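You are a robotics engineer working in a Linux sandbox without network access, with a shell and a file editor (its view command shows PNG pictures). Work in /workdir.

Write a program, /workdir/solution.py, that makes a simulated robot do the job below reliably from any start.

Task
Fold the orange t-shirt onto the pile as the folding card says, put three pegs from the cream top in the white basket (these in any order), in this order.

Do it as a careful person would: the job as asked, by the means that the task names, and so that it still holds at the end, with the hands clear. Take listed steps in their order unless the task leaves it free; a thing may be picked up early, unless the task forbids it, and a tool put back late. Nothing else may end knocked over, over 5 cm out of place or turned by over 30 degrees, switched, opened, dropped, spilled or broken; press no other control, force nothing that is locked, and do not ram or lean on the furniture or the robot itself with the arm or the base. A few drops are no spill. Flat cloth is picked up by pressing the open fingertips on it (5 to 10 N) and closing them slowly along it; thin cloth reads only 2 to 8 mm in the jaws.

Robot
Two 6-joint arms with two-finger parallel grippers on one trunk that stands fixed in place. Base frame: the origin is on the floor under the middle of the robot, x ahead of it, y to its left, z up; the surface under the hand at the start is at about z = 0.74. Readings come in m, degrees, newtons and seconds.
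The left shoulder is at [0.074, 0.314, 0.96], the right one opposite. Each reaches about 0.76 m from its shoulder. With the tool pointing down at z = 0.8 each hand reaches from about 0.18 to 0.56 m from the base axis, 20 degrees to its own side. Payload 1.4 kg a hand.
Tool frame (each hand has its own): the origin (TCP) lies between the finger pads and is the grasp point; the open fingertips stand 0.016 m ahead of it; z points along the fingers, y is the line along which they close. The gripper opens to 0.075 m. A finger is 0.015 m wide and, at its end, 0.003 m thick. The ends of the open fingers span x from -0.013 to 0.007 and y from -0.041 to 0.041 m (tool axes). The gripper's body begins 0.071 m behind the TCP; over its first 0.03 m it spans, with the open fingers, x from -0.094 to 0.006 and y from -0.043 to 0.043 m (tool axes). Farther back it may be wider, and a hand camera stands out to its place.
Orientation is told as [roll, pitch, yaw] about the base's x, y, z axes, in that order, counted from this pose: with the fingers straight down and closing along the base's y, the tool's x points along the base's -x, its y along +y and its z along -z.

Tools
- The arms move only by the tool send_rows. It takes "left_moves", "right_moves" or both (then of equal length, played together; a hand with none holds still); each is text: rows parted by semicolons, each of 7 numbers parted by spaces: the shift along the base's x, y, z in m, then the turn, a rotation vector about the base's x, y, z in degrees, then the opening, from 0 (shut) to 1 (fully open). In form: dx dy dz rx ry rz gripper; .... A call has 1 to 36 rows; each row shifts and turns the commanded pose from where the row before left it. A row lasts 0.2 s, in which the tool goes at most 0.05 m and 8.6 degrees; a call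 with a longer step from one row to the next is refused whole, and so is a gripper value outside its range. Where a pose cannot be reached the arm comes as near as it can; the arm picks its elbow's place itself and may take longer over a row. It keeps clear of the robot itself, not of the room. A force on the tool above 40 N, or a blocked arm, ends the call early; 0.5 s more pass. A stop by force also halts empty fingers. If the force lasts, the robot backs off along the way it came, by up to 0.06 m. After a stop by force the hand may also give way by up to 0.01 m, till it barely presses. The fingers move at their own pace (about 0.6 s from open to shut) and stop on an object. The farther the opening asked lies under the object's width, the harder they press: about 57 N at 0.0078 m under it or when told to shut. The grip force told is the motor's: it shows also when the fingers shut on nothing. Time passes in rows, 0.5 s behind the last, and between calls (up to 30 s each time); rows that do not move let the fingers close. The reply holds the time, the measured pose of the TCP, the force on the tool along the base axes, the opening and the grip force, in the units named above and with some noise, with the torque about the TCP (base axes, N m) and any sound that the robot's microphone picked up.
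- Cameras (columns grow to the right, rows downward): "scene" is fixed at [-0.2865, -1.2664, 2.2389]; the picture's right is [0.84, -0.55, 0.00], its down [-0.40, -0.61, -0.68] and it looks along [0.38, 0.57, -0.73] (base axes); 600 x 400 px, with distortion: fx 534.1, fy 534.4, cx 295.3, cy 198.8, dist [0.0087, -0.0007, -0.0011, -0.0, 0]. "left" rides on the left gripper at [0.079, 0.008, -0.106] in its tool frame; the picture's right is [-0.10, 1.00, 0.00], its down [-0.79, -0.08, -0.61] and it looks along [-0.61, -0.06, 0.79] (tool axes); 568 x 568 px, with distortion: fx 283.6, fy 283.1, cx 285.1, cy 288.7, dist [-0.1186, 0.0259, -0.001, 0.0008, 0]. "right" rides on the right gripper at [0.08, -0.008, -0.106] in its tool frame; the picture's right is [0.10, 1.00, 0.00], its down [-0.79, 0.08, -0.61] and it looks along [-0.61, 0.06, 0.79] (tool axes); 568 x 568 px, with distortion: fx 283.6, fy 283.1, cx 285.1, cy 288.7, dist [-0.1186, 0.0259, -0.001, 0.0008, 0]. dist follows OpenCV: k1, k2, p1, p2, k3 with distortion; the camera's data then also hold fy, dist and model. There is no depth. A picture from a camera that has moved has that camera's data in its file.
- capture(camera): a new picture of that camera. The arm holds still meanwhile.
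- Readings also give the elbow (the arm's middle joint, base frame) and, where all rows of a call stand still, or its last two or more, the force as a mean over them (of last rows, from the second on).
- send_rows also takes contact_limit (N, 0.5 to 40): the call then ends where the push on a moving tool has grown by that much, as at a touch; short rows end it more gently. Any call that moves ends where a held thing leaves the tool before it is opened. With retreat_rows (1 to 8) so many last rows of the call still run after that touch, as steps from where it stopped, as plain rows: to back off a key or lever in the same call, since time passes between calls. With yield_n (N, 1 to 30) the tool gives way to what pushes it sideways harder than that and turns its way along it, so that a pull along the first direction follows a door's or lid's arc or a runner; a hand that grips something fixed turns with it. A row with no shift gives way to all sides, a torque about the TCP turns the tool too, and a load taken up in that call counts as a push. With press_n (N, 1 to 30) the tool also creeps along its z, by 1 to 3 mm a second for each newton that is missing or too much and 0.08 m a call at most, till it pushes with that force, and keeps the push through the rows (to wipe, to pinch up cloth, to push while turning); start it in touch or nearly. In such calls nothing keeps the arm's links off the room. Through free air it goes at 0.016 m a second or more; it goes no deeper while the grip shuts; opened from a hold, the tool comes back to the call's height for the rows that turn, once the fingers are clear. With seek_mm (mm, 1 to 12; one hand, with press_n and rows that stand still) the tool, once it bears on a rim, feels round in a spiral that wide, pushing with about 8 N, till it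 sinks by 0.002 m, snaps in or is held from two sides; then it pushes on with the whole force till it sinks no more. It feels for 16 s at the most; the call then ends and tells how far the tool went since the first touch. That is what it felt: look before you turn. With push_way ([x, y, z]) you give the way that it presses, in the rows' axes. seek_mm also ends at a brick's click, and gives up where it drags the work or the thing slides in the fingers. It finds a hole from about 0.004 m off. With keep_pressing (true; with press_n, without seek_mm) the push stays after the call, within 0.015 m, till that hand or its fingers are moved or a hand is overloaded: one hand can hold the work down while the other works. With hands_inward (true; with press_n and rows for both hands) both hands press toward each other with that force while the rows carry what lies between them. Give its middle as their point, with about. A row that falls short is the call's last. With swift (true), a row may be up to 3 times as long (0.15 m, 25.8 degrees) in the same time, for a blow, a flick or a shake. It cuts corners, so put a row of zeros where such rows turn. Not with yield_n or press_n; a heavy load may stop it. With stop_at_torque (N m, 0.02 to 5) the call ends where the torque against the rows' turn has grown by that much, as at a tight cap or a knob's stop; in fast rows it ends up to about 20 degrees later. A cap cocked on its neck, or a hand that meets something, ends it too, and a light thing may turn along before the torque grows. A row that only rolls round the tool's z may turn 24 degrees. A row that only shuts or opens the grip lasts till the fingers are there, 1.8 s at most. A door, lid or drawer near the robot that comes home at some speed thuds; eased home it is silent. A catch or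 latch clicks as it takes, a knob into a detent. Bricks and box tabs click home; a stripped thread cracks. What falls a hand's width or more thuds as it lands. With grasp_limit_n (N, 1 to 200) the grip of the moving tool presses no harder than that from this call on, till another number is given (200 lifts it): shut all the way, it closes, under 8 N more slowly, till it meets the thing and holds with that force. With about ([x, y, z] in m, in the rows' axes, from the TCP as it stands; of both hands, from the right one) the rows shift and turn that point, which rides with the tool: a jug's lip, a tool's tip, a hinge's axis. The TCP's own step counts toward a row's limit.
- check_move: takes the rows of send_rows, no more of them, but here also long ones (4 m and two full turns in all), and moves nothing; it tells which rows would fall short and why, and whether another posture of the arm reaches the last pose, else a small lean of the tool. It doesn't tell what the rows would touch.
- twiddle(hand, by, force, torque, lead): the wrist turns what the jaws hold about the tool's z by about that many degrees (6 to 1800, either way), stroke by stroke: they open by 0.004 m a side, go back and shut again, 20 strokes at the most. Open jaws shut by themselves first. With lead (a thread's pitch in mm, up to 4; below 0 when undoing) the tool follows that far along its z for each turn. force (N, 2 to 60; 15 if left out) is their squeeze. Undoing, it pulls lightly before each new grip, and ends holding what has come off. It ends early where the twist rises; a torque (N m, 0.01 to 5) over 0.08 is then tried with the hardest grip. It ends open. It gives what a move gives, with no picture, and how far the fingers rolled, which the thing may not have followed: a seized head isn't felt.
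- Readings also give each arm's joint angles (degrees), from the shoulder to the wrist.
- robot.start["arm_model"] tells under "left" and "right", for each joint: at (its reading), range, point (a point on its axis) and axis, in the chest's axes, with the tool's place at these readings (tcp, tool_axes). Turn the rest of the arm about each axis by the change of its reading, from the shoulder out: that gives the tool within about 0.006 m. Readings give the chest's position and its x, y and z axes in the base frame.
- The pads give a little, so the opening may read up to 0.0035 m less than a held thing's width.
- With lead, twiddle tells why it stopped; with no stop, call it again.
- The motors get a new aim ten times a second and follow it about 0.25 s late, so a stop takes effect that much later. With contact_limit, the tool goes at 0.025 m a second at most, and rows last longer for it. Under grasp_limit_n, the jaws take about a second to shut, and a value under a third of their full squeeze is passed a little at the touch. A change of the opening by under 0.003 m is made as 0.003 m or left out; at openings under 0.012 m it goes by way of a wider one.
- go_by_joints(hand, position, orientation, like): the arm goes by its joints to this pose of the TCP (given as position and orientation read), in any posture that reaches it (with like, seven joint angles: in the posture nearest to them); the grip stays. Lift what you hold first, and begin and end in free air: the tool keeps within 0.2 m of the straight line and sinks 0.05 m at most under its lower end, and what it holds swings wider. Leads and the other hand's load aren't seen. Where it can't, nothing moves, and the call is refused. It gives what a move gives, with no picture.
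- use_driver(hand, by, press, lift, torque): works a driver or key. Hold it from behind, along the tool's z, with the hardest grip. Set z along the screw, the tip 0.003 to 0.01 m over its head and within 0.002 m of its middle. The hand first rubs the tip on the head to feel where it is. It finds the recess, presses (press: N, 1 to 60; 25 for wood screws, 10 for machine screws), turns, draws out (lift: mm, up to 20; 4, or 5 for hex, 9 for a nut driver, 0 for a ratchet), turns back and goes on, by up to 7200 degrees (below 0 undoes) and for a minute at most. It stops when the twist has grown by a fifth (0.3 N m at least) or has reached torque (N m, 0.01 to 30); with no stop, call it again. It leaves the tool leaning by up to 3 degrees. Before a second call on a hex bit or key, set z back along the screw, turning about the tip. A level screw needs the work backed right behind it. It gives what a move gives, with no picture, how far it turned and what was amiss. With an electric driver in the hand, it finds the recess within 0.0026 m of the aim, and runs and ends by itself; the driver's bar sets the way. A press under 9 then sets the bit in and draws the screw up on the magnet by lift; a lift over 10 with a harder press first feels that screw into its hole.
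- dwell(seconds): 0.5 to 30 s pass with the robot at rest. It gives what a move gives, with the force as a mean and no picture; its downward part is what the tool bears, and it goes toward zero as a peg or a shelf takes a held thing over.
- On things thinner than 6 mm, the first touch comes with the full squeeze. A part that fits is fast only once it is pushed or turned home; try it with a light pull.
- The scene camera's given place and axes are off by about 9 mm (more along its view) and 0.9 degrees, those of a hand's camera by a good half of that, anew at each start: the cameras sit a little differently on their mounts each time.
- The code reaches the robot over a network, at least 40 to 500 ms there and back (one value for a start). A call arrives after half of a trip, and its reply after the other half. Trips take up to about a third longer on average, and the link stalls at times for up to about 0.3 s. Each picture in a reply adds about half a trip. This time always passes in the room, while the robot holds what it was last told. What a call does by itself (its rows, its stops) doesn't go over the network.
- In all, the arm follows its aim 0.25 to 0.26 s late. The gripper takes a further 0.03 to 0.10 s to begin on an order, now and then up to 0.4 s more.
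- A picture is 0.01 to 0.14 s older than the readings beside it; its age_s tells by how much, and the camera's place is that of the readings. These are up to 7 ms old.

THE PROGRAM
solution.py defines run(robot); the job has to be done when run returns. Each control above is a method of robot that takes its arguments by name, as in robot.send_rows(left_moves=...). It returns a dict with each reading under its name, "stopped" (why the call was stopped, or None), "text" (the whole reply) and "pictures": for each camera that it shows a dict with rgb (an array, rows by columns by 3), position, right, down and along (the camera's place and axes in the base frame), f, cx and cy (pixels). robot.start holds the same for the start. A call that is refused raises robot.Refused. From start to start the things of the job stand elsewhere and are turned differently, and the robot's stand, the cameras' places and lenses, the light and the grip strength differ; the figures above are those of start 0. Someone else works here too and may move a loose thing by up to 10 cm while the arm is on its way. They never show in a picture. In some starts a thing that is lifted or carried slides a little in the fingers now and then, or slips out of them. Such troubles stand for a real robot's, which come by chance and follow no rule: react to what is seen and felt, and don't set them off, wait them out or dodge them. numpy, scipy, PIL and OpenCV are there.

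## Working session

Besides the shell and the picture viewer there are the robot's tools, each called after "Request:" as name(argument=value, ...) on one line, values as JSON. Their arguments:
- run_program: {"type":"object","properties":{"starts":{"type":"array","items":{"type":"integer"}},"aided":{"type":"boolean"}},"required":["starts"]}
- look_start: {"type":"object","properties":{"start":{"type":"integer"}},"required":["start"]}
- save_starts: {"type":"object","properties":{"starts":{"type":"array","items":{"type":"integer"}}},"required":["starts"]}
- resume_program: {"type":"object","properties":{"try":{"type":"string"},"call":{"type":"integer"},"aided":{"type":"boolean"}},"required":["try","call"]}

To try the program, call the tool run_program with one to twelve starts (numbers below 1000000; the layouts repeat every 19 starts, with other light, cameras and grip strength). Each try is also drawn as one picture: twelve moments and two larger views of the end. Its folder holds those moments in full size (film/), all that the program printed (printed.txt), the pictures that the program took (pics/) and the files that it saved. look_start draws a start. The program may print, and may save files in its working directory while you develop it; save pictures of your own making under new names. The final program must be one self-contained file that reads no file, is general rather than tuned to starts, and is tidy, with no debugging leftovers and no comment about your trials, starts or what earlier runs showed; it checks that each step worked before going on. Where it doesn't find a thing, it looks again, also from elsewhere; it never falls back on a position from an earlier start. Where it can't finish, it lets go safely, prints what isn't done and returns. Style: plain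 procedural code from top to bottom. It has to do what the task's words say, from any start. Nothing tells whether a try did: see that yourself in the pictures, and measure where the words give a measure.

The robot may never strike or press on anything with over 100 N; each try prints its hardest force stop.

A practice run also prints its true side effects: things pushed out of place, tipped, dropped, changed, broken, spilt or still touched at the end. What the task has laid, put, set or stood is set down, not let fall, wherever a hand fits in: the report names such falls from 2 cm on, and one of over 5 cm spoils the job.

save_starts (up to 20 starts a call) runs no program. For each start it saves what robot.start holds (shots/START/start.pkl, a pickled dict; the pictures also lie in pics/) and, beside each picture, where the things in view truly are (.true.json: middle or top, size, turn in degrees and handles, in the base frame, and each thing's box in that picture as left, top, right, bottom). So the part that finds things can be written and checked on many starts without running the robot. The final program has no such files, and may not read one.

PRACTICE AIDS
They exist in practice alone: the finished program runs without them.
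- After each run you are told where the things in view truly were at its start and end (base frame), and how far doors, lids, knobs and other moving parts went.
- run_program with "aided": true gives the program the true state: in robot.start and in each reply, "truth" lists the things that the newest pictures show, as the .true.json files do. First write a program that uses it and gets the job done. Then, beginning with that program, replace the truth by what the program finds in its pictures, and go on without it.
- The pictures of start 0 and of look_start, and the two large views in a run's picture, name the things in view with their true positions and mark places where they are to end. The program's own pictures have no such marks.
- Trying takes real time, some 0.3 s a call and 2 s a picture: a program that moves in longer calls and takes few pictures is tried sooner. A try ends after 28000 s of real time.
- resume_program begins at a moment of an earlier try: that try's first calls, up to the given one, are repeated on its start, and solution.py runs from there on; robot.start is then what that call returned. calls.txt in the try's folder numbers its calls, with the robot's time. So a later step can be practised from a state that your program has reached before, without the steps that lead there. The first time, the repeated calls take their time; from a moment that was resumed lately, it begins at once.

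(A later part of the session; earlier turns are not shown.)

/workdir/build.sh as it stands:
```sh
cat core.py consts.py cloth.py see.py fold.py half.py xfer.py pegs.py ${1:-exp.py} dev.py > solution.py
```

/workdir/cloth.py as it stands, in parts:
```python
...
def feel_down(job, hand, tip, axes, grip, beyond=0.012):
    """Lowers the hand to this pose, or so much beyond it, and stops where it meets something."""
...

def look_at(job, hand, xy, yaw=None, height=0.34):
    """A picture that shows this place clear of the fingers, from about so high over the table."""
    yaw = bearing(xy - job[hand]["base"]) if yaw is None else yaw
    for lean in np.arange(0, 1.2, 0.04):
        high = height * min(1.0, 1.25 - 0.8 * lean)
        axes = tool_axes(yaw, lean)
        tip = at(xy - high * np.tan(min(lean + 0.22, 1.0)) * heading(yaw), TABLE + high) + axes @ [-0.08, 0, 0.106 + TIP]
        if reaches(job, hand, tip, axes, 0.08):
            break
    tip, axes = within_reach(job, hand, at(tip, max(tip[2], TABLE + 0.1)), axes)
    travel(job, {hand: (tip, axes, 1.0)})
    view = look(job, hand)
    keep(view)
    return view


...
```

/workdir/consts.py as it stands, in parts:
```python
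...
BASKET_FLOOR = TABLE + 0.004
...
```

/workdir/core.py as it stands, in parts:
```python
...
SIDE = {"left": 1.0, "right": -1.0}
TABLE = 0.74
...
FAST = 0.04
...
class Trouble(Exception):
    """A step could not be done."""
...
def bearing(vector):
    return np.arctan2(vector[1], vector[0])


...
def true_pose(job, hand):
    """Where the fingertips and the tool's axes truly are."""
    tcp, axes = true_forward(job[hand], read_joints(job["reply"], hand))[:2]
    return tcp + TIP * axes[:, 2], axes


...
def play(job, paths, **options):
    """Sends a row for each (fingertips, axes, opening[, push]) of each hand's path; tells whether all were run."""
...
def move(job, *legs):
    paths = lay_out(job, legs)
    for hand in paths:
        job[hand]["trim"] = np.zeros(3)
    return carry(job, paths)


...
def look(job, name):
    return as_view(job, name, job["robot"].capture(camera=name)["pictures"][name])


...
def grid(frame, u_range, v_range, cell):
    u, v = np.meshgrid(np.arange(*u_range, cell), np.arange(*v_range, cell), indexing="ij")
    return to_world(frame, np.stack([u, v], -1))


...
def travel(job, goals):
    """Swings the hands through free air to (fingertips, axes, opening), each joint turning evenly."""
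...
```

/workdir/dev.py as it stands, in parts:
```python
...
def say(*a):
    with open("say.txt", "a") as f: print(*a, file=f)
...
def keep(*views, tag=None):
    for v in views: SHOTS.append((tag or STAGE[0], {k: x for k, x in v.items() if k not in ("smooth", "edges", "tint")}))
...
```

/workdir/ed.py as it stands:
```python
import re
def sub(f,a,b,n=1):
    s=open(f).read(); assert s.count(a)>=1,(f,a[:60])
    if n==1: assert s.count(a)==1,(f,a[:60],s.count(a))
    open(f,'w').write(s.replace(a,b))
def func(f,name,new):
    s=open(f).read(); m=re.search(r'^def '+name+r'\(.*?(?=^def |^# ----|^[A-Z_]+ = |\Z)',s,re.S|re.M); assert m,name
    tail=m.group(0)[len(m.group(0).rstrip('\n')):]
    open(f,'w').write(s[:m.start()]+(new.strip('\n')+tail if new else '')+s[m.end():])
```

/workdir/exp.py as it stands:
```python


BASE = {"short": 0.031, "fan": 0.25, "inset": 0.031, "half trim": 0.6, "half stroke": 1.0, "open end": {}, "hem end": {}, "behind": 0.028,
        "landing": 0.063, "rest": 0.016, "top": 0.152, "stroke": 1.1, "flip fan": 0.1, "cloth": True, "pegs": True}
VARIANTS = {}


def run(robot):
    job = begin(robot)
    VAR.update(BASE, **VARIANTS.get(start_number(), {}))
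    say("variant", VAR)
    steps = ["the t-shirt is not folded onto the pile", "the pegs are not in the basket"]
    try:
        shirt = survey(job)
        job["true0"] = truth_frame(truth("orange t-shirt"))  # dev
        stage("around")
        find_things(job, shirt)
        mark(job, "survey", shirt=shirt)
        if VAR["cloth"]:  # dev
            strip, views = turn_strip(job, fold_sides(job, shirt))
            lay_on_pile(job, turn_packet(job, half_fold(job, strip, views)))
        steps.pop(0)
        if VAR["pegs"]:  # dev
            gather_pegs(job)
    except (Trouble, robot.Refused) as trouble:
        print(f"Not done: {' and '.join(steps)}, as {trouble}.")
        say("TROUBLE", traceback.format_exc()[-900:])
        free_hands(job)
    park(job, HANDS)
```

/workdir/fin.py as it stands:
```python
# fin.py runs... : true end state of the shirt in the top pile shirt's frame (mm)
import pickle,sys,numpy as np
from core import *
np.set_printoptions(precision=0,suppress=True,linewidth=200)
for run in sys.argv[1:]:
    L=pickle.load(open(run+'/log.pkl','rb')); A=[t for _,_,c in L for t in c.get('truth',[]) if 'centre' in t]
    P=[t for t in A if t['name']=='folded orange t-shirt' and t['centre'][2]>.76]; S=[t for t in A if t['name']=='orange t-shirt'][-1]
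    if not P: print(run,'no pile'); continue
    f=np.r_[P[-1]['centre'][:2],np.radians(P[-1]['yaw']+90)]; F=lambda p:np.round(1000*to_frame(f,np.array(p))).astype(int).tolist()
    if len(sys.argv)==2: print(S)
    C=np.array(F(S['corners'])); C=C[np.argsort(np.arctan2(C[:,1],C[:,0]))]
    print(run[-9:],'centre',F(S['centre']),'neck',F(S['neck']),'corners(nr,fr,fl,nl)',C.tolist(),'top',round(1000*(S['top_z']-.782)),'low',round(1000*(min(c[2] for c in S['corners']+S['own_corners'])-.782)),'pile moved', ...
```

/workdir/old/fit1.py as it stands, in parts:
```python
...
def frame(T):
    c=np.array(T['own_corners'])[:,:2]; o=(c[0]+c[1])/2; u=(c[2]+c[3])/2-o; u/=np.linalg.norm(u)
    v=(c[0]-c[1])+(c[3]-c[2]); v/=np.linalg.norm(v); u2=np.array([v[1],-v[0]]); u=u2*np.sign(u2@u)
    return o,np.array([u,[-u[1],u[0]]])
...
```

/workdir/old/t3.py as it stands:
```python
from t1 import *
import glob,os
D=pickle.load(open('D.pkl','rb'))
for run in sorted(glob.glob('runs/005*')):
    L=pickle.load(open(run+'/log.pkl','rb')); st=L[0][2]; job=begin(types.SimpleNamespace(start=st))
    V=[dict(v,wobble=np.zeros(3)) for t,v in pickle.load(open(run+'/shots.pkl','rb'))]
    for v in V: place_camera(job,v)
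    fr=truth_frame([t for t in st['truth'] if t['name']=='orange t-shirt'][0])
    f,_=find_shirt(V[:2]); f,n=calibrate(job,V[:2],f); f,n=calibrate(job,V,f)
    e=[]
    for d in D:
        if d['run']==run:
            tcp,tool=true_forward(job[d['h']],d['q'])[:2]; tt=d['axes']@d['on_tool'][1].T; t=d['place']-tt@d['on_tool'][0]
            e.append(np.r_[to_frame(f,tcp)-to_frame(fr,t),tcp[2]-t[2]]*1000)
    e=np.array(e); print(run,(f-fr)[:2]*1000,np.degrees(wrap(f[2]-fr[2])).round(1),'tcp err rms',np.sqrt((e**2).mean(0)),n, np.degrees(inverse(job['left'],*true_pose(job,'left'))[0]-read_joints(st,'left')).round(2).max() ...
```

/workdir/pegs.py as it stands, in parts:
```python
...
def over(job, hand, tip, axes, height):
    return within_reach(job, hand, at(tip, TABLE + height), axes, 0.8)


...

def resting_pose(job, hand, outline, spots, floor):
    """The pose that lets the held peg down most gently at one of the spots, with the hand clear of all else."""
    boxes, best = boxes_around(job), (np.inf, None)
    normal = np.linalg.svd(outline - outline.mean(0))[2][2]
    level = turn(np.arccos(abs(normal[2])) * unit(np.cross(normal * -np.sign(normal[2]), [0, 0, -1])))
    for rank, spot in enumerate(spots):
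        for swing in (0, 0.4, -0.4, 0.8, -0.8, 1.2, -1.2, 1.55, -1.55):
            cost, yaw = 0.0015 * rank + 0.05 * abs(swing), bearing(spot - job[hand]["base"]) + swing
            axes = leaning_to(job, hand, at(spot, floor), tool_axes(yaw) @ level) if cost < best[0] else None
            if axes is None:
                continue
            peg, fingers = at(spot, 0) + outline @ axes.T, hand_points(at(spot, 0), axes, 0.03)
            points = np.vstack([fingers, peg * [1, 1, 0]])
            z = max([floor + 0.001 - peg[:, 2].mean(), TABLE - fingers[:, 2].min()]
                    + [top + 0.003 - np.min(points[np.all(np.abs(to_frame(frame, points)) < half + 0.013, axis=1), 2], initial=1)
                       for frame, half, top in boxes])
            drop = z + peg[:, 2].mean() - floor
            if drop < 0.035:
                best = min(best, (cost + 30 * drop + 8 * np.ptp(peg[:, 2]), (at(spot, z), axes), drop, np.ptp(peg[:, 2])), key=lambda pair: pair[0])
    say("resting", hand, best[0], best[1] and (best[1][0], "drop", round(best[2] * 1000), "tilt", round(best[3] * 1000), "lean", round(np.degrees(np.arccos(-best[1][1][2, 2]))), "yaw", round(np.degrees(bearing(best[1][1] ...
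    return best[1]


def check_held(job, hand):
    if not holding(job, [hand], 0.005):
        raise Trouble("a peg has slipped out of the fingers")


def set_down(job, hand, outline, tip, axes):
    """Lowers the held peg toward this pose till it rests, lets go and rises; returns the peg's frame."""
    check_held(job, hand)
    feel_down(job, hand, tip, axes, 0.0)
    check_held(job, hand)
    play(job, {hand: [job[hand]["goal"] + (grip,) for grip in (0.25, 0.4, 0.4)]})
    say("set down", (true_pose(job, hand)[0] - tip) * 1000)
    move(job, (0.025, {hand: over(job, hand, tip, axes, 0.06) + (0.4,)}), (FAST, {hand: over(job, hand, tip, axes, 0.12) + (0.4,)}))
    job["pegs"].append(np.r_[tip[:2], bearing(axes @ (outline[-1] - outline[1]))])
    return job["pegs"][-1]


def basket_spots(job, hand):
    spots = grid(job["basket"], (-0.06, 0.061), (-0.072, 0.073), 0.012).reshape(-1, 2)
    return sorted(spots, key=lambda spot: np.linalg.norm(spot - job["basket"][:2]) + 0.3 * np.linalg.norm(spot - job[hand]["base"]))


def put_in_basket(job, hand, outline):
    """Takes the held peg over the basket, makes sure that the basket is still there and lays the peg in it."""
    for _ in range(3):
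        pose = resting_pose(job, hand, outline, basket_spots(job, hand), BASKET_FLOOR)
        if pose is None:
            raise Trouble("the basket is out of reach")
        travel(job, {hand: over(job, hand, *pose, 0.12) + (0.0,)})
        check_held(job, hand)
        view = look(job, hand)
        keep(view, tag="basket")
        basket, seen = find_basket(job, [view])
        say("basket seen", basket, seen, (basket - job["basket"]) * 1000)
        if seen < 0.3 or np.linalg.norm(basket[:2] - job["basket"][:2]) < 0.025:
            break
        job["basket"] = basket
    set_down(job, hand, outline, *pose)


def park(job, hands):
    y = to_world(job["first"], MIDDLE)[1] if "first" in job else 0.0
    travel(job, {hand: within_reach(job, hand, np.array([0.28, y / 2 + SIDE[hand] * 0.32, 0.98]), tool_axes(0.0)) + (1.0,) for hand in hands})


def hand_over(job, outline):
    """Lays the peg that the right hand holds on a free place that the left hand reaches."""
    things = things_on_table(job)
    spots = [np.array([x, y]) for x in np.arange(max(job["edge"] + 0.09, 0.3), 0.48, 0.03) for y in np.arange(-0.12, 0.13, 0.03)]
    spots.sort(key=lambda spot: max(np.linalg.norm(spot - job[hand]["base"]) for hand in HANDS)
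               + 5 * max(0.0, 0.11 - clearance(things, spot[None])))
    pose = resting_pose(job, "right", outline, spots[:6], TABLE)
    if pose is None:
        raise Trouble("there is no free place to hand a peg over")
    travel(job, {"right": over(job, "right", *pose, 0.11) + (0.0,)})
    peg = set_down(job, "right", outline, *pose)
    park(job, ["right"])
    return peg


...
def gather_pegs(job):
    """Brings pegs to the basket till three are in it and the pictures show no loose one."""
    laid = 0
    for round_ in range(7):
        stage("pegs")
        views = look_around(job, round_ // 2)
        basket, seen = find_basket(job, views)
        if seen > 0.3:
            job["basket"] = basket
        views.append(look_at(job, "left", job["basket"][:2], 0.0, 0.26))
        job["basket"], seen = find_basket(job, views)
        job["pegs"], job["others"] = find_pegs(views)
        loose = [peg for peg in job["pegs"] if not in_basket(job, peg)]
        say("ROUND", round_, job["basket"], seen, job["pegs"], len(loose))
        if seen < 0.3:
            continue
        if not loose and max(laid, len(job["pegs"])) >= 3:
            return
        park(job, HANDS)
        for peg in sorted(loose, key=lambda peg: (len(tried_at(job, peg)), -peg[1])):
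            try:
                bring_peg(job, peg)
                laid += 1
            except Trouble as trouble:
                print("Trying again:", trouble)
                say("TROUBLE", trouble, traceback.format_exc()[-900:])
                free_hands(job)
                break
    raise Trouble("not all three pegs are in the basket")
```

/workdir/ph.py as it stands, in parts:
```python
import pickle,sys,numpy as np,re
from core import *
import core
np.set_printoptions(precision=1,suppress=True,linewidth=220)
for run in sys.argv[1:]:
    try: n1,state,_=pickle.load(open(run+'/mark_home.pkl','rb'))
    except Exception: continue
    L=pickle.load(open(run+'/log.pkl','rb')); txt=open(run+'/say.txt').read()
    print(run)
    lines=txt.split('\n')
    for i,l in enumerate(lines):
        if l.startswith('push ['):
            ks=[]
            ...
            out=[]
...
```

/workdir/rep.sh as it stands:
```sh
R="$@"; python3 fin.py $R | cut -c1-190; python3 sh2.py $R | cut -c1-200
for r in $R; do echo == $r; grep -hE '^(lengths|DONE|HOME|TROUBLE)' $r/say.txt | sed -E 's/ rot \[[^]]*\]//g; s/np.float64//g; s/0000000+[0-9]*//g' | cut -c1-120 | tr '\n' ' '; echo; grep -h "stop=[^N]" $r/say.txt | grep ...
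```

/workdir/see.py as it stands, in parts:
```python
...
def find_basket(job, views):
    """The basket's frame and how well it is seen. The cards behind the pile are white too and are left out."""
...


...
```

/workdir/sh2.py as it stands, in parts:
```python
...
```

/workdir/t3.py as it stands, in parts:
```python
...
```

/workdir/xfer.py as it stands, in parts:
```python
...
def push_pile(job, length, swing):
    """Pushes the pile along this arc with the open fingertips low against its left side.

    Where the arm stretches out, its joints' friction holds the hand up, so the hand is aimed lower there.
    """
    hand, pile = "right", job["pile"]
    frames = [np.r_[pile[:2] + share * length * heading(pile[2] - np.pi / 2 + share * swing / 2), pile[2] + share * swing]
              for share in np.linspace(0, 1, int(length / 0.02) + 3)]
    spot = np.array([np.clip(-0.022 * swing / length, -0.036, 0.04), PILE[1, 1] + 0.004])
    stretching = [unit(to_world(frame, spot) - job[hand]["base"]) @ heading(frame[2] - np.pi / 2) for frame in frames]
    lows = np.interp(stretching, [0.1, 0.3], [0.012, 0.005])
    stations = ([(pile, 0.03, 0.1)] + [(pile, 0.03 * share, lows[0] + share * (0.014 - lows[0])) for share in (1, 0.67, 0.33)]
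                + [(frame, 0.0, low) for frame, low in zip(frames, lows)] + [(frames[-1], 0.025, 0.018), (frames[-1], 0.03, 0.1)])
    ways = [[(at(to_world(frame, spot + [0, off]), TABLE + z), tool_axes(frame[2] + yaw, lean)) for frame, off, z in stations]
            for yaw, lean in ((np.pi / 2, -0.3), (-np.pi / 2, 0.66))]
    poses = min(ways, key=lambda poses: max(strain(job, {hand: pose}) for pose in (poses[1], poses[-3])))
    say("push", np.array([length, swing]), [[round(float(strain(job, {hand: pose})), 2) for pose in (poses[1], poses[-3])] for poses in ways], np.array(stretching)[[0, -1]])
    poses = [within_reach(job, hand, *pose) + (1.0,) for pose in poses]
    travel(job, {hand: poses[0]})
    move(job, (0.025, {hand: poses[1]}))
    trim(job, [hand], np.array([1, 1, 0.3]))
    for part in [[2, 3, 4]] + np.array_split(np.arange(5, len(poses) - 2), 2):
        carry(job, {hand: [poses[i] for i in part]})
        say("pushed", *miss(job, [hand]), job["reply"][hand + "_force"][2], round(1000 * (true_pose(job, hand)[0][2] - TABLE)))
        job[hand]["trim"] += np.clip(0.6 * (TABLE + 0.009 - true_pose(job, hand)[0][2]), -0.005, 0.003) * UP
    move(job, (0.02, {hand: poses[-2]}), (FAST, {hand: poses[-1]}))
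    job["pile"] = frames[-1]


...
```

```bash
cd /workdir && cat > e32.py <<'E'
from ed import *
sub('xfer.py', "lows = np.interp(stretching, [0.1, 0.3], [0.012, 0.005])", "lows = np.interp(stretching, [0.15, 0.45], [0.0145, 0.009])")
sub('xfer.py', "lows[0] + share * (0.014 - lows[0])", "lows[0] + share * (0.016 - lows[0])")
sub('xfer.py', "0.6 * (TABLE + 0.009 - true_pose", "0.6 * (TABLE + 0.0105 - true_pose")
sub('cloth.py', "def look_at(job, hand, xy, yaw=None, height=0.34):", "def look_at(job, hand, xy, yaw, height, grip=1.0):")
sub('cloth.py', """    yaw = bearing(xy - job[hand]["base"]) if yaw is None else yaw
""", "")
sub('cloth.py', "travel(job, {hand: (tip, axes, 1.0)})", "travel(job, {hand: (tip, axes, grip)})")
sub('pegs.py', "def resting_pose(job, hand, outline, spots, floor):", "def resting_pose(job, hand, outline, spots, floor, margin=0.013):")
sub('pegs.py', "< half + 0.013, axis=1)", "< half + margin, axis=1)")
func('pegs.py', 'set_down', '''def lower_peg(job, hand, tip, axes):
    """Lowers the held peg toward this pose till it meets something; tells whether it has got near enough to be let go."""
    check_held(job, hand)
    feel_down(job, hand, tip, axes, 0.0)
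    check_held(job, hand)
    say("lowered", (true_pose(job, hand)[0] - tip) * 1000)
    if true_pose(job, hand)[0][2] < tip[2] + 0.022:
        return True
    move(job, (0.025, {hand: over(job, hand, tip, axes, 0.12) + (0.0,)}))
    return False


def set_down(job, hand, outline, tip, axes):
    """Lets the lowered peg go and rises; returns the peg's frame."""
    play(job, {hand: [job[hand]["goal"] + (grip,) for grip in (0.25, 0.4, 0.4)]})
    say("set down", (true_pose(job, hand)[0] - tip) * 1000)
    move(job, (0.025, {hand: over(job, hand, tip, axes, 0.06) + (0.4,)}), (FAST, {hand: over(job, hand, tip, axes, 0.12) + (0.4,)}))
    job["pegs"].append(np.r_[tip[:2], bearing(axes @ (outline[-1] - outline[1]))])
    return job["pegs"][-1]
''')
func('pegs.py', 'basket_spots', '''def go_over_basket(job, hand, outline, margin):
    """Takes the held peg over the best place in the basket, with this margin to its walls if there is room; returns its pose there."""
    spots = sorted(grid(job["basket"], (-0.06, 0.061), (-0.072, 0.073), 0.012).reshape(-1, 2),
                   key=lambda spot: np.linalg.norm(spot - job["basket"][:2]) + 0.3 * np.linalg.norm(spot - job[hand]["base"]))
    pose = resting_pose(job, hand, outline, spots, BASKET_FLOOR, margin) or resting_pose(job, hand, outline, spots, BASKET_FLOOR)
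    if pose is None:
        raise Trouble("the basket is out of reach")
    travel(job, {hand: over(job, hand, *pose, 0.12) + (0.0,)})
    check_held(job, hand)
    return pose


def locate_basket(job, views):
    """Notes where these pictures show the basket; returns how far that is from where it was thought to be, if they do."""
    basket, seen = find_basket(job, views)
    say("basket seen", basket, seen, (basket - job["basket"]) * 1000)
    if seen < 0.3:
        return np.inf
    moved, job["basket"] = np.linalg.norm(basket[:2] - job["basket"][:2]), basket
    return moved
''')
func('pegs.py', 'put_in_basket', '''def put_in_basket(job, hand, outline):
    """Lays the held peg in the basket, looking at that from afar and from above on the way."""
    for margin in (0.015, 0.021, 0.027):
        view = look_at(job, hand, job["basket"][:2], 0.0, 0.26, 0.0)
        locate_basket(job, [view])
        pose = go_over_basket(job, hand, outline, margin)
        close = look(job, hand)
        keep(close, tag="basket")
        moved = locate_basket(job, [view, close])
        if 0.005 < moved < 0.035:
            pose = go_over_basket(job, hand, outline, margin)
        if moved < 0.035 and lower_peg(job, hand, *pose):
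            set_down(job, hand, outline, *pose)
            return
    raise Trouble("the hand does not get into the basket")
''')
sub('pegs.py', "y / 2 + SIDE[hand] * 0.32, 0.98", "y / 2 + SIDE[hand] * 0.37, 0.98")
sub('pegs.py', """    peg = set_down(job, "right", outline, *pose)
""", """    if not lower_peg(job, "right", *pose):
        raise Trouble("something lies where a peg is to be handed over")
    peg = set_down(job, "right", outline, *pose)
""")
sub('pegs.py', '''        basket, seen = find_basket(job, views)
        if seen > 0.3:
            job["basket"] = basket
        views.append(look_at(job, "left", job["basket"][:2], 0.0, 0.26))
        job["basket"], seen = find_basket(job, views)
''', '''        locate_basket(job, views)
        views.append(look_at(job, "left", job["basket"][:2], 0.0, 0.26))
        if locate_basket(job, views) == np.inf:
            continue
''')
sub('pegs.py', '''        say("ROUND", round_, job["basket"], seen, job["pegs"], len(loose))
        if seen < 0.3:
            continue
''', '''        say("ROUND", round_, job["basket"], job["pegs"], len(loose))
''')
sub('exp.py', '"short": 0.031', '"short": 0.032')
E
python3 e32.py && grep -n "look_at(" *.py | grep -v "^e[0-9]\|^solution" | head; sh build.sh; (PEGS=1 G='resting|TROUBLE|Trying|Not done' python3 mock.py 5 12 2>&1 | cut -c1-200 | tail -40)
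```

```text
cloth.py:232:def look_at(job, hand, xy, yaw, height, grip=1.0):
pegs.py:199:        view = look_at(job, hand, job["basket"][:2], 0.0, 0.26, 0.0)
pegs.py:250:        views.append(look_at(job, "left", job["basket"][:2], 0.0, 0.26))
xfer.py:75:    return look_at(job, "right", job["pile"][:2], out + np.clip(job["pile"][2] - out, -0.35, 0.35), height)
resting left 0.4565402357054082 (array([0.7343, 0.2911, 0.7583]), 'drop', 10, 'tilt', 11, 'lean', 48, 'yaw', -1)
resting left 0.5196252796245098 (array([0.736 , 0.2432, 0.7616]), 'drop', 13, 'tilt', 14, 'lean', 52, 'yaw', -5)
resting right 0.030000000000000956 (array([0.3   , 0.    , 0.7418]), 'drop', 1, 'tilt', 0, 'lean', 6, 'yaw', 51)
resting left 0.5735281937237654 (array([0.7356, 0.2552, 0.7644]), 'drop', 16, 'tilt', 11, 'lean', 49, 'yaw', -4)
resting left 0.8430452939001946 (array([0.7353, 0.4426, 0.7706]), 'drop', 22, 'tilt', 18, 'lean', 54, 'yaw', 12)
resting left 0.8329699862831585 (array([0.7353, 0.4426, 0.7703]), 'drop', 22, 'tilt', 18, 'lean', 54, 'yaw', 12)
resting right 0.030000000000000356 (array([0.3164, 0.    , 0.7424]), 'drop', 1, 'tilt', 0, 'lean', 11, 'yaw', 49)
resting left 0.7796953052386654 (array([0.7339, 0.4307, 0.769 ]), 'drop', 21, 'tilt', 14, 'lean', 52, 'yaw', 11)
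start 5 t 152.4 cpu 23 {'pegs.table': -12} SHORT {}
start 12 t 142.9 cpu 25 {'pegs.table': -8} SHORT {}
```

```bash
cd /workdir && sed -i 's/for margin in (0.015, 0.021, 0.027)/for margin in (0.013, 0.02, 0.027)/' pegs.py && sh build.sh && (PEGS=1 G='TROUBLE|Trying|Not done' python3 mock.py 0 2 2>&1 | cut -c1-200 | tail) & cd /workdir; sleep 1; PEGS=1 G='TROUBLE|Trying|Not done' python3 mock.py 3 16 2>&1 | cut -c1-200 | tail; wait
```

```text
start 3 t 142.9 cpu 14 {'pegs.table': 3} SHORT {}
start 16 t 146.1 cpu 15 {} SHORT {}
start 0 t 137.7 cpu 16 {'pegs.table': 2} SHORT {}
start 2 t 152.7 cpu 24 {'pegs.table': -13} SHORT {}
```

Request:
run_program(starts=[114,116,117,120,130,138], aided=true)

```text
start 114: the program ran to its end; ended at 423 s after 249 calls; force stops 0; side effects: none; picture: runs/032_start114/film.png
truly, at the start (base frame, m): orange t-shirt middle [0.465, -0.079, 0.742], its own corners (two of the hem, then the upper outer ends) [[0.63, -0.312, 0.742], [0.297, -0.309, 0.742], [0.213, 0.038, 0.743], [0.718, 0.034, 0.743]], the middle of its top edge [0.466, 0.124, 0.742], 100% lying open; peg middle [0.22, -0.562, 0.746], turned -78.0 degrees; white basket top [0.424, 0.294, 0.744], turned -95.0 degrees; peg middle [0.337, 0.467, 0.746], turned -148.0 degrees; peg middle [0.436, 0.449, 0.746], turned 176.0 degrees; folded orange t-shirt middle [0.397, -0.503, 0.771], turned -92.0 degrees; folded orange t-shirt middle [0.395, -0.503, 0.75], turned -95.0 degrees; white basket middle [0.424, 0.294, 0.765], turned -95.0 degrees; blue scrap tray middle [0.28, -0.71, 0.751], turned -90.0 degrees
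truly, at the end (base frame, m): orange t-shirt middle [0.394, -0.494, 0.792], its own corners (two of the hem, then the upper outer ends) [[0.515, -0.483, 0.792], [0.507, -0.525, 0.798], [0.388, -0.459, 0.795], [0.422, -0.541, 0.791]], the middle of its top edge [0.486, -0.5, 0.79], 27% lying open; peg middle [0.427, 0.293, 0.75], turned 178.0 degrees; white basket top [0.425, 0.294, 0.744], turned -95.0 degrees; peg middle [0.478, 0.324, 0.75], turned -177.0 degrees; peg middle [0.449, 0.248, 0.75], turned -9.0 degrees; folded orange t-shirt middle [0.394, -0.504, 0.771], turned -94.0 degrees; white basket middle [0.425, 0.294, 0.765], turned -95.0 degrees; folded orange t-shirt middle [0.393, -0.506, 0.75], turned -97.0 degrees; blue scrap tray middle [0.28, -0.71, 0.751], turned -90.0 degrees

start 116: the program ran to its end; ended at 502 s after 261 calls; force stops 0; side effects: none; picture: runs/032_start116/film.png
truly, at the start (base frame, m): orange t-shirt middle [0.465, -0.279, 0.742], its own corners (two of the hem, then the upper outer ends) [[0.622, -0.518, 0.742], [0.289, -0.503, 0.742], [0.218, -0.153, 0.743], [0.722, -0.175, 0.743]], the middle of its top edge [0.474, -0.076, 0.742], 100% lying open; peg middle [0.271, -0.639, 0.746], turned -20.0 degrees; white basket top [0.717, 0.04, 0.744], turned -107.0 degrees; peg middle [0.444, 0.275, 0.746], turned 43.0 degrees; peg middle [0.324, 0.097, 0.746], turned -136.0 degrees
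truly, at the end (base frame, m): orange t-shirt middle [0.487, -0.651, 0.794], its own corners (two of the hem, then the upper outer ends) [[0.575, -0.657, 0.798], [0.59, -0.713, 0.798], [0.497, -0.619, 0.794], [0.499, -0.695, 0.79]], the middle of its top edge [0.571, -0.687, 0.798], 27% lying open; peg middle [0.683, 0.051, 0.75], turned -22.0 degrees; white basket top [0.717, 0.04, 0.744], turned -107.0 degrees; peg middle [0.663, 0.008, 0.75], turned 152.0 degrees; peg middle [0.671, 0.074, 0.75], turned 160.0 degrees; folded orange t-shirt middle [0.484, -0.65, 0.771], turned -105.0 degrees; folded orange t-shirt middle [0.483, -0.644, 0.75], turned -106.0 degrees

start 117: the program ran to its end; ended at 437 s after 251 calls; force stops 0; side effects: none; picture: runs/032_start117/film.png
truly, at the start (base frame, m): orange t-shirt middle [0.465, 0.009, 0.742], its own corners (two of the hem, then the upper outer ends) [[0.295, 0.238, 0.742], [0.629, 0.243, 0.742], [0.719, -0.103, 0.743], [0.214, -0.109, 0.743]], the middle of its top edge [0.468, -0.194, 0.742], 100% lying open; peg middle [0.537, -0.613, 0.746], turned 54.0 degrees; white basket top [0.444, 0.425, 0.744], turned -81.0 degrees; peg middle [0.255, 0.39, 0.746], turned 168.0 degrees; peg middle [0.411, 0.652, 0.746], turned -37.0 degrees; blue scrap tray middle [0.28, -0.61, 0.751], turned -90.0 degrees; folded orange t-shirt middle [0.376, -0.388, 0.771], turned -80.0 degrees; folded orange t-shirt middle [0.375, -0.378, 0.75], turned -83.0 degrees; new wheel middle [0.265, -0.745, 0.75], turned -90.0 degrees; white basket middle [0.444, 0.425, 0.765], turned -81.0 degrees; folding card middle [0.725, -0.421, 0.881], turned -103.0 degrees; gumball machine leaflet middle [0.679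, -0.815, 0.873], turned -90.0 degrees
truly, at the end (base frame, m): orange t-shirt middle [0.371, -0.381, 0.792], its own corners (two of the hem, then the upper outer ends) [[0.463, -0.367, 0.796], [0.477, -0.379, 0.799], [0.386, -0.326, 0.792], [0.378, -0.426, 0.795]], the middle of its top edge [0.471, -0.368, 0.801], 26% lying open; peg middle [0.442, 0.424, 0.75], turned 17.0 degrees; white basket top [0.442, 0.422, 0.744], turned -81.0 degrees; peg middle [0.439, 0.383, 0.75], turned -168.0 degrees; peg middle [0.448, 0.419, 0.762], turned -164.0 degrees; folded orange t-shirt middle [0.378, -0.39, 0.771], turned -83.0 degrees; folded orange t-shirt middle [0.377, -0.389, 0.75], turned -86.0 degrees; white basket middle [0.442, 0.422, 0.765], turned -81.0 degrees; blue scrap tray middle [0.28, -0.61, 0.751], turned -90.0 degrees

start 120: the program ran to its end; ended at 393 s after 233 calls; force stops 0; side effects: none; picture: runs/032_start120/film.png
truly, at the start (base frame, m): orange t-shirt middle [0.515, -0.092, 0.742], its own corners (two of the hem, then the upper outer ends) [[0.336, 0.131, 0.742], [0.669, 0.149, 0.742], [0.774, -0.193, 0.743], [0.269, -0.22, 0.743]], the middle of its top edge [0.526, -0.294, 0.742], 100% lying open; peg middle [0.309, 0.382, 0.746], turned 22.0 degrees; white basket top [0.54, 0.329, 0.744], turned -117.0 degrees; peg middle [0.285, -0.509, 0.746], turned 80.0 degrees; peg middle [0.395, 0.499, 0.746], turned 17.0 degrees; folded orange t-shirt middle [0.466, -0.457, 0.771], turned -110.0 degrees; folded orange t-shirt middle [0.464, -0.451, 0.75], turned -113.0 degrees; white basket middle [0.54, 0.329, 0.765], turned -117.0 degrees; blue scrap tray middle [0.33, -0.71, 0.751], turned -90.0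 degrees
truly, at the end (base frame, m): orange t-shirt middle [0.482, -0.463, 0.792], its own corners (two of the hem, then the upper outer ends) [[0.597, -0.462, 0.803], [0.581, -0.525, 0.796], [0.498, -0.441, 0.79], [0.478, -0.488, 0.792]], the middle of its top edge [0.568, -0.487, 0.788], 29% lying open; peg middle [0.53, 0.344, 0.75], turned 7.0 degrees; white basket top [0.541, 0.336, 0.744], turned -117.0 degrees; peg middle [0.524, 0.3, 0.75], turned -1.0 degrees; peg middle [0.522, 0.394, 0.75], turned -168.0 degrees; folded orange t-shirt middle [0.491, -0.46, 0.771], turned -105.0 degrees; folded orange t-shirt middle [0.489, -0.46, 0.75], turned -108.0 degrees; white basket middle [0.541, 0.336, 0.765], turned -117.0 degrees; blue scrap tray middle [0.33, -0.71, 0.751], turned -90.0 degrees

start 130: the program ran to its end; ended at 438 s after 251 calls; force stops 0; side effects: none; picture: runs/032_start130/film.png
truly, at the start (base frame, m): orange t-shirt middle [0.515, -0.141, 0.742], its own corners (two of the hem, then the upper outer ends) [[0.334, 0.079, 0.742], [0.666, 0.101, 0.742], [0.775, -0.239, 0.743], [0.271, -0.272, 0.743]], the middle of its top edge [0.529, -0.343, 0.742], 100% lying open; peg middle [0.419, 0.52, 0.746], turned -2.0 degrees; white basket top [0.48, 0.338, 0.744], turned -93.0 degrees; peg middle [0.647, 0.316, 0.746], turned -105.0 degrees; peg middle [0.275, -0.62, 0.746], turned 6.0 degrees; folded orange t-shirt middle [0.482, -0.506, 0.771], turned -112.0 degrees; folded orange t-shirt middle [0.48, -0.498, 0.75], turned -115.0 degrees; white basket middle [0.48, 0.338, 0.765], turned -93.0 degrees; blue scrap tray middle [0.33, -0.76, 0.751], turned -90.0 degrees
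truly, at the end (base frame, m): orange t-shirt middle [0.473, -0.491, 0.793], its own corners (two of the hem, then the upper outer ends) [[0.589, -0.497, 0.792], [0.561, -0.542, 0.798], [0.489, -0.48, 0.795], [0.477, -0.532, 0.794]], the middle of its top edge [0.562, -0.535, 0.795], 27% lying open; peg middle [0.484, 0.342, 0.75], turned 7.0 degrees; white basket top [0.48, 0.337, 0.744], turned -93.0 degrees; peg middle [0.456, 0.388, 0.75], turned 13.0 degrees; peg middle [0.491, 0.299, 0.75], turned 180.0 degrees; white basket middle [0.48, 0.337, 0.765], turned -93.0 degrees; folded orange t-shirt middle [0.485, -0.5, 0.771], turned -108.0 degrees; folded orange t-shirt middle [0.486, -0.498, 0.75], turned -108.0 degrees; blue scrap tray middle [0.33, -0.76, 0.751], turned -90.0 degrees

start 138: the program ran to its end; ended at 570 s after 298 calls; force stops 0; side effects: none; picture: runs/032_start138/film.png
truly, at the start (base frame, m): orange t-shirt middle [0.465, -0.242, 0.742], its own corners (two of the hem, then the upper outer ends) [[0.309, -0.002, 0.742], [0.642, -0.018, 0.742], [0.711, -0.368, 0.743], [0.207, -0.344, 0.743]], the middle of its top edge [0.455, -0.444, 0.742], 100% lying open; peg middle [0.44, 0.153, 0.746], turned 57.0 degrees; white basket top [0.76, 0.244, 0.744], turned 2.0 degrees; peg middle [0.249, -0.604, 0.746], turned 11.0 degrees; peg middle [0.431, 0.439, 0.746], turned 162.0 degrees
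truly, at the end (base frame, m): orange t-shirt middle [0.454, -0.618, 0.793], its own corners (two of the hem, then the upper outer ends) [[0.554, -0.561, 0.796], [0.53, -0.619, 0.8], [0.464, -0.575, 0.793], [0.451, -0.628, 0.797]], the middle of its top edge [0.552, -0.601, 0.801], 26% lying open; peg middle [0.712, 0.234, 0.75], turned 177.0 degrees; white basket top [0.769, 0.238, 0.744], turned 3.0 degrees; peg middle [0.734, 0.253, 0.75], turned -1.0 degrees; peg middle [0.715, 0.248, 0.762], turned 177.0 degrees; folded orange t-shirt middle [0.463, -0.616, 0.771], turned -78.0 degrees; folded orange t-shirt middle [0.462, -0.608, 0.75], turned -81.0 degrees; blue scrap tray middle [0.28, -0.86, 0.751], turned -90.0 degrees
```

```bash
cd /workdir; sh rep.sh runs/032_*; python3 pb.py runs/032_* | cut -c1-220; for r in runs/032_*; do echo $r; cat $r/printed.txt | head -8; done
```

```text
_start114 centre [-1, 10] neck [91, 10] corners(nr,fr,fl,nl) [[-97, -79], [120, -72], [119, 91], [-94, 96]] top 29 low 5 pile moved [-3. -1.] -2.0
_start116 centre [3, 0] neck [94, -13] corners(nr,fr,fl,nl) [[-78, -93], [117, -77], [120, 82], [-86, 91]] top 31 low 4 pile moved [8. 9.] -2.0
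_start117 centre [-6, 10] neck [95, 11] corners(nr,fr,fl,nl) [[-98, -77], [108, -66], [101, 89], [-105, 100]] top 27 low 2 pile moved [ 2. -2.] -3.0
_start120 centre [-8, -5] neck [81, -6] corners(nr,fr,fl,nl) [[-102, -100], [104, -102], [113, 73], [-96, 88]] top 30 low 5 pile moved [25. -3.] 5.0
_start130 centre [-14, 5] neck [84, -9] corners(nr,fr,fl,nl) [[-114, -78], [88, -91], [97, 89], [-106, 98]] top 31 low 5 pile moved [3. 6.] 4.0
_start138 centre [-9, 0] neck [90, -4] corners(nr,fr,fl,nl) [[-98, -86], [90, -76], [102, 91], [-105, 87]] top 30 low 4 pile moved [ 9. -3.] -1.0
032 114 half: neck [90.  5.] hem-neck u[-1.  3.] v6 len 205 | end: neck [96.  1.] hem-neck u[-0.  4.] v7 len 198 | patted: neck [94. 12.] hem-neck u[28. 21.] v-3 len 219 [85, 61]
032 116 half: neck [88. 12.] hem-neck u[-8.  7.] v-1 len 194 | end: neck [96.  9.] hem-neck u[-8.  4.] v3 len 193 | patted: neck [ 91. -10.] hem-neck u[-4. 25.] v4 len 206 [75, 54]
032 117 half: neck [97. -1.] hem-neck u[-23. -12.] v12 len 204 | end: neck [99. -7.] hem-neck u[-23. -10.] v13 len 205 | patted: neck [94.  8.] hem-neck u[-7.  5.] v-4 len 210 [41, 67][67]
032 120 half: neck [92. -5.] hem-neck u[4. 3.] v2 len 197 | end: neck [89.  1.] hem-neck u[6. 4.] v5 len 199 | patted: neck [80. -7.] hem-neck u[18. 22.] v-1 len 217 [51, 66]
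032 130 half: neck [102.  -0.] hem-neck u[-10. -17.] v-9 len 210 | end: neck [103.   9.] hem-neck u[-10. -16.] v-9 len 210 | patted: neck [80. -6.] hem-neck u[14.  2.] v18 len 209 [44, 59][73]
032 138 half: neck [97.  0.] hem-neck u[-7. -5.] v-19 len 201 | end: neck [98. 10.] hem-neck u[-7. -5.] v-19 len 204 | patted: neck [ 88. -12.] hem-neck u[ 13. -26.] v13 len 212 [62, 31][39][43][55]
== runs/032_start114
lengths [(0.176), (0.13)] DONE ([-1.0, 11.0], 6, 1, 'top', 34) HOME [-1.4765  8.5718  1.7458] true [ -2.9658  -1.0972 -34.9066] ([-1.0, 10.0], 5, -16, 'top', 29) 
== runs/032_start116
lengths [(0.152), (0.156)] DONE ([3.0, 3.0], 26, 53, 'top', 38) HOME [ 7.0631  8.8146 21.0636] true [  8.0326   8.9709 -34.9066] ([3.0, -0.0], 17, 48, 'top', 31) 
== runs/032_start117
lengths [(0.2), (0.118)] DONE ([-5.0, 9.0], 22, 51, 'top', 34) HOME [  3.6986  16.3727 -69.8726] true [  2.0013  -1.9987 -52.3599] ([-6.0, 10.0], 0, 36, 'top', 27) 
== runs/032_start120
lengths [(0.154), (0.2)] DONE ([-9.0, -3.0], -29, -16, 'top', 42) HOME [ 24.1875  -9.218  126.209 ] true [24.9826 -3.1416 87.2665] ([-8.0, -5.0], -42, -30, 'top', 30) 
== runs/032_start130
lengths [(0.186), (0.144)] DONE ([-13.0, 8.0], -33, -32, 'top', 35) HOME [ 8.0967 11.6182 88.6446] true [ 2.9521  6.0237 69.8132] ([-14.0, 5.0], -54, -51, 'top', 31) 
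== runs/032_start138
lengths [(0.134), (0.18)] DONE ([-10.0, 3.0], 33, 23, 'top', 38) HOME [ 5.7659 -7.44   58.812 ] true [  8.8994  -3.2865 -17.4533] ([-9.0, -0.0], 36, 41, 'top', 30) 
runs/032_start114
runs/032_start116
runs/032_start117
runs/032_start120
runs/032_start130
runs/032_start138Traceback (most recent call last):
  File "/workdir/pb.py", line 12, in <module>
    E=[(k[0],1000*(arr(b)[:2]-mine),round(float(s),2)) for k,b,s in re.findall(r'^(ROUND \d|basket seen) \[(.*?)\] (\S+)',txt,re.M)]
                                          ~~~~~^^^
ValueError: could not convert string to float: '[array([0.421'
```

```bash
cd /workdir && python3 ph.py runs/032_* | cut -c1-220; python3 t3.py runs/032_* | cut -c1-200 | head -40; python3 ctop.py v/a.png 6 0.001 packet:right,end:right,patted runs/032_*
```

```text
runs/032_start114
   [ 0.111  -0.0217] lean 0.29 low 3.1 0.44:101(0) 0.44:17(0) 0.42:10(-1) 0.39:7(-2) 0.38:10(-1) 0.39:97(-1)
   [ 0.1148 -0.0292] lean 0.29 low 3.1 0.40:99(-0) 0.39:16(2) 0.38:8(-2) 0.37:10(-2) 0.36:10(-2) 0.37:97(-0)
   [0.1231 0.0038] [ lean 0.29 low 3.1 0.36:98(1) 0.36:15(1) 0.35:9(-1) 0.35:11(-3) 0.36:7(-3) 0.36:97(-1)
runs/032_start116
   [ 0.119  -0.1373] lean 0.3 low 3.2 0.37:100(1) 0.37:15(2) 0.38:12(-0) 0.40:14(3) 0.42:13(4) 0.41:99(-1)
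   [ 0.1182 -0.2153] lean 0.29 low 3.2 0.41:98(-1) 0.41:15(1) 0.42:14(2) 0.46:10(2) 0.49:8(2) 0.48:96(-2)
   [ 0.1201 -0.2187] lean 0.68 low 4.4 0.47:101(1) 0.47:17(2) 0.48:14(2) 0.52:20(3) 0.55:24(5) 0.54:96(-1)
runs/032_start117
   [ 0.1256 -0.0548] lean 0.29 low 3.1 0.44:100(2) 0.43:17(0) 0.42:11(-1) 0.39:9(-2) 0.36:11(-1) 0.38:99(-0)
   [0.1445 0.1399] [ lean 0.29 low 3.2 0.36:102(1) 0.36:17(1) 0.34:12(-1) 0.31:10(-1) 0.30:11(-1) 0.30:100(-2)
runs/032_start120
   [ 0.1328 -0.2432] lean 0.3 low 2.8 0.50:103(0) 0.50:20(1) 0.49:17(0) 0.49:13(0) 0.49:13(0) 0.49:98(-1)
   [ 0.134  -0.2494] lean 0.31 low 3.0 0.49:105(-0) 0.49:18(1) 0.49:13(-0) 0.49:19(2) 0.50:13(1) 0.50:96(-1)
runs/032_start130
   [ 0.1104 -0.0785] lean 0.29 low 2.9 0.51:100(0) 0.50:15(1) 0.50:17(0) 0.49:15(1) 0.49:15(3) 0.48:94(-2)
   [ 0.1207 -0.2198] lean 0.35 low 2.5 0.52:101(-0) 0.51:13(0) 0.51:17(1) 0.51:11(-1) 0.52:11(1) 0.52:93(-1)
   [ 0.1385 -0.1506] lean 0.3 low 2.9 0.51:100(0) 0.50:13(0) 0.50:18(1) 0.50:14(1) 0.50:15(4) 0.49:93(-2)
runs/032_start138
   [ 0.1155 -0.1306] lean 0.29 low 3.1 0.39:99(2) 0.39:15(2) 0.39:9(-1) 0.39:9(-0) 0.40:9(-2) 0.40:96(-2)
   [ 0.1149 -0.0563] lean 0.29 low 3.2 0.37:93(-0) 0.37:12(2) 0.38:10(-2) 0.39:9(-1) 0.41:12(2) 0.40:96(-1)
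   [0.1097 0.0876] [ lean 0.67 low 4.3 0.36:95(-0) 0.35:11(2) 0.37:12(3) 0.40:8(2) 0.43:10(2) 0.41:99(-1)
runs/032_start114 ['[ 0.232  -0.0238  0.    ]'] ['0.055', '0.059']
runs/032_start116 ['[ 0.232  -0.2061  0.    ]'] ['0.056', '0.061']
runs/032_start117 ['[ 0.232  -0.0138  0.    ]'] ['0.055', '0.055']
runs/032_start120 ['[ 0.2626 -0.0263 -0.15  ]'] ['0.061', '0.063']
runs/032_start130 ['[ 0.2837 -0.0137 -0.3   ]'] ['0.059', '0.060']
runs/032_start138 ['[ 0.2412 -0.1037  0.15  ]'] ['0.057', '0.063']
```

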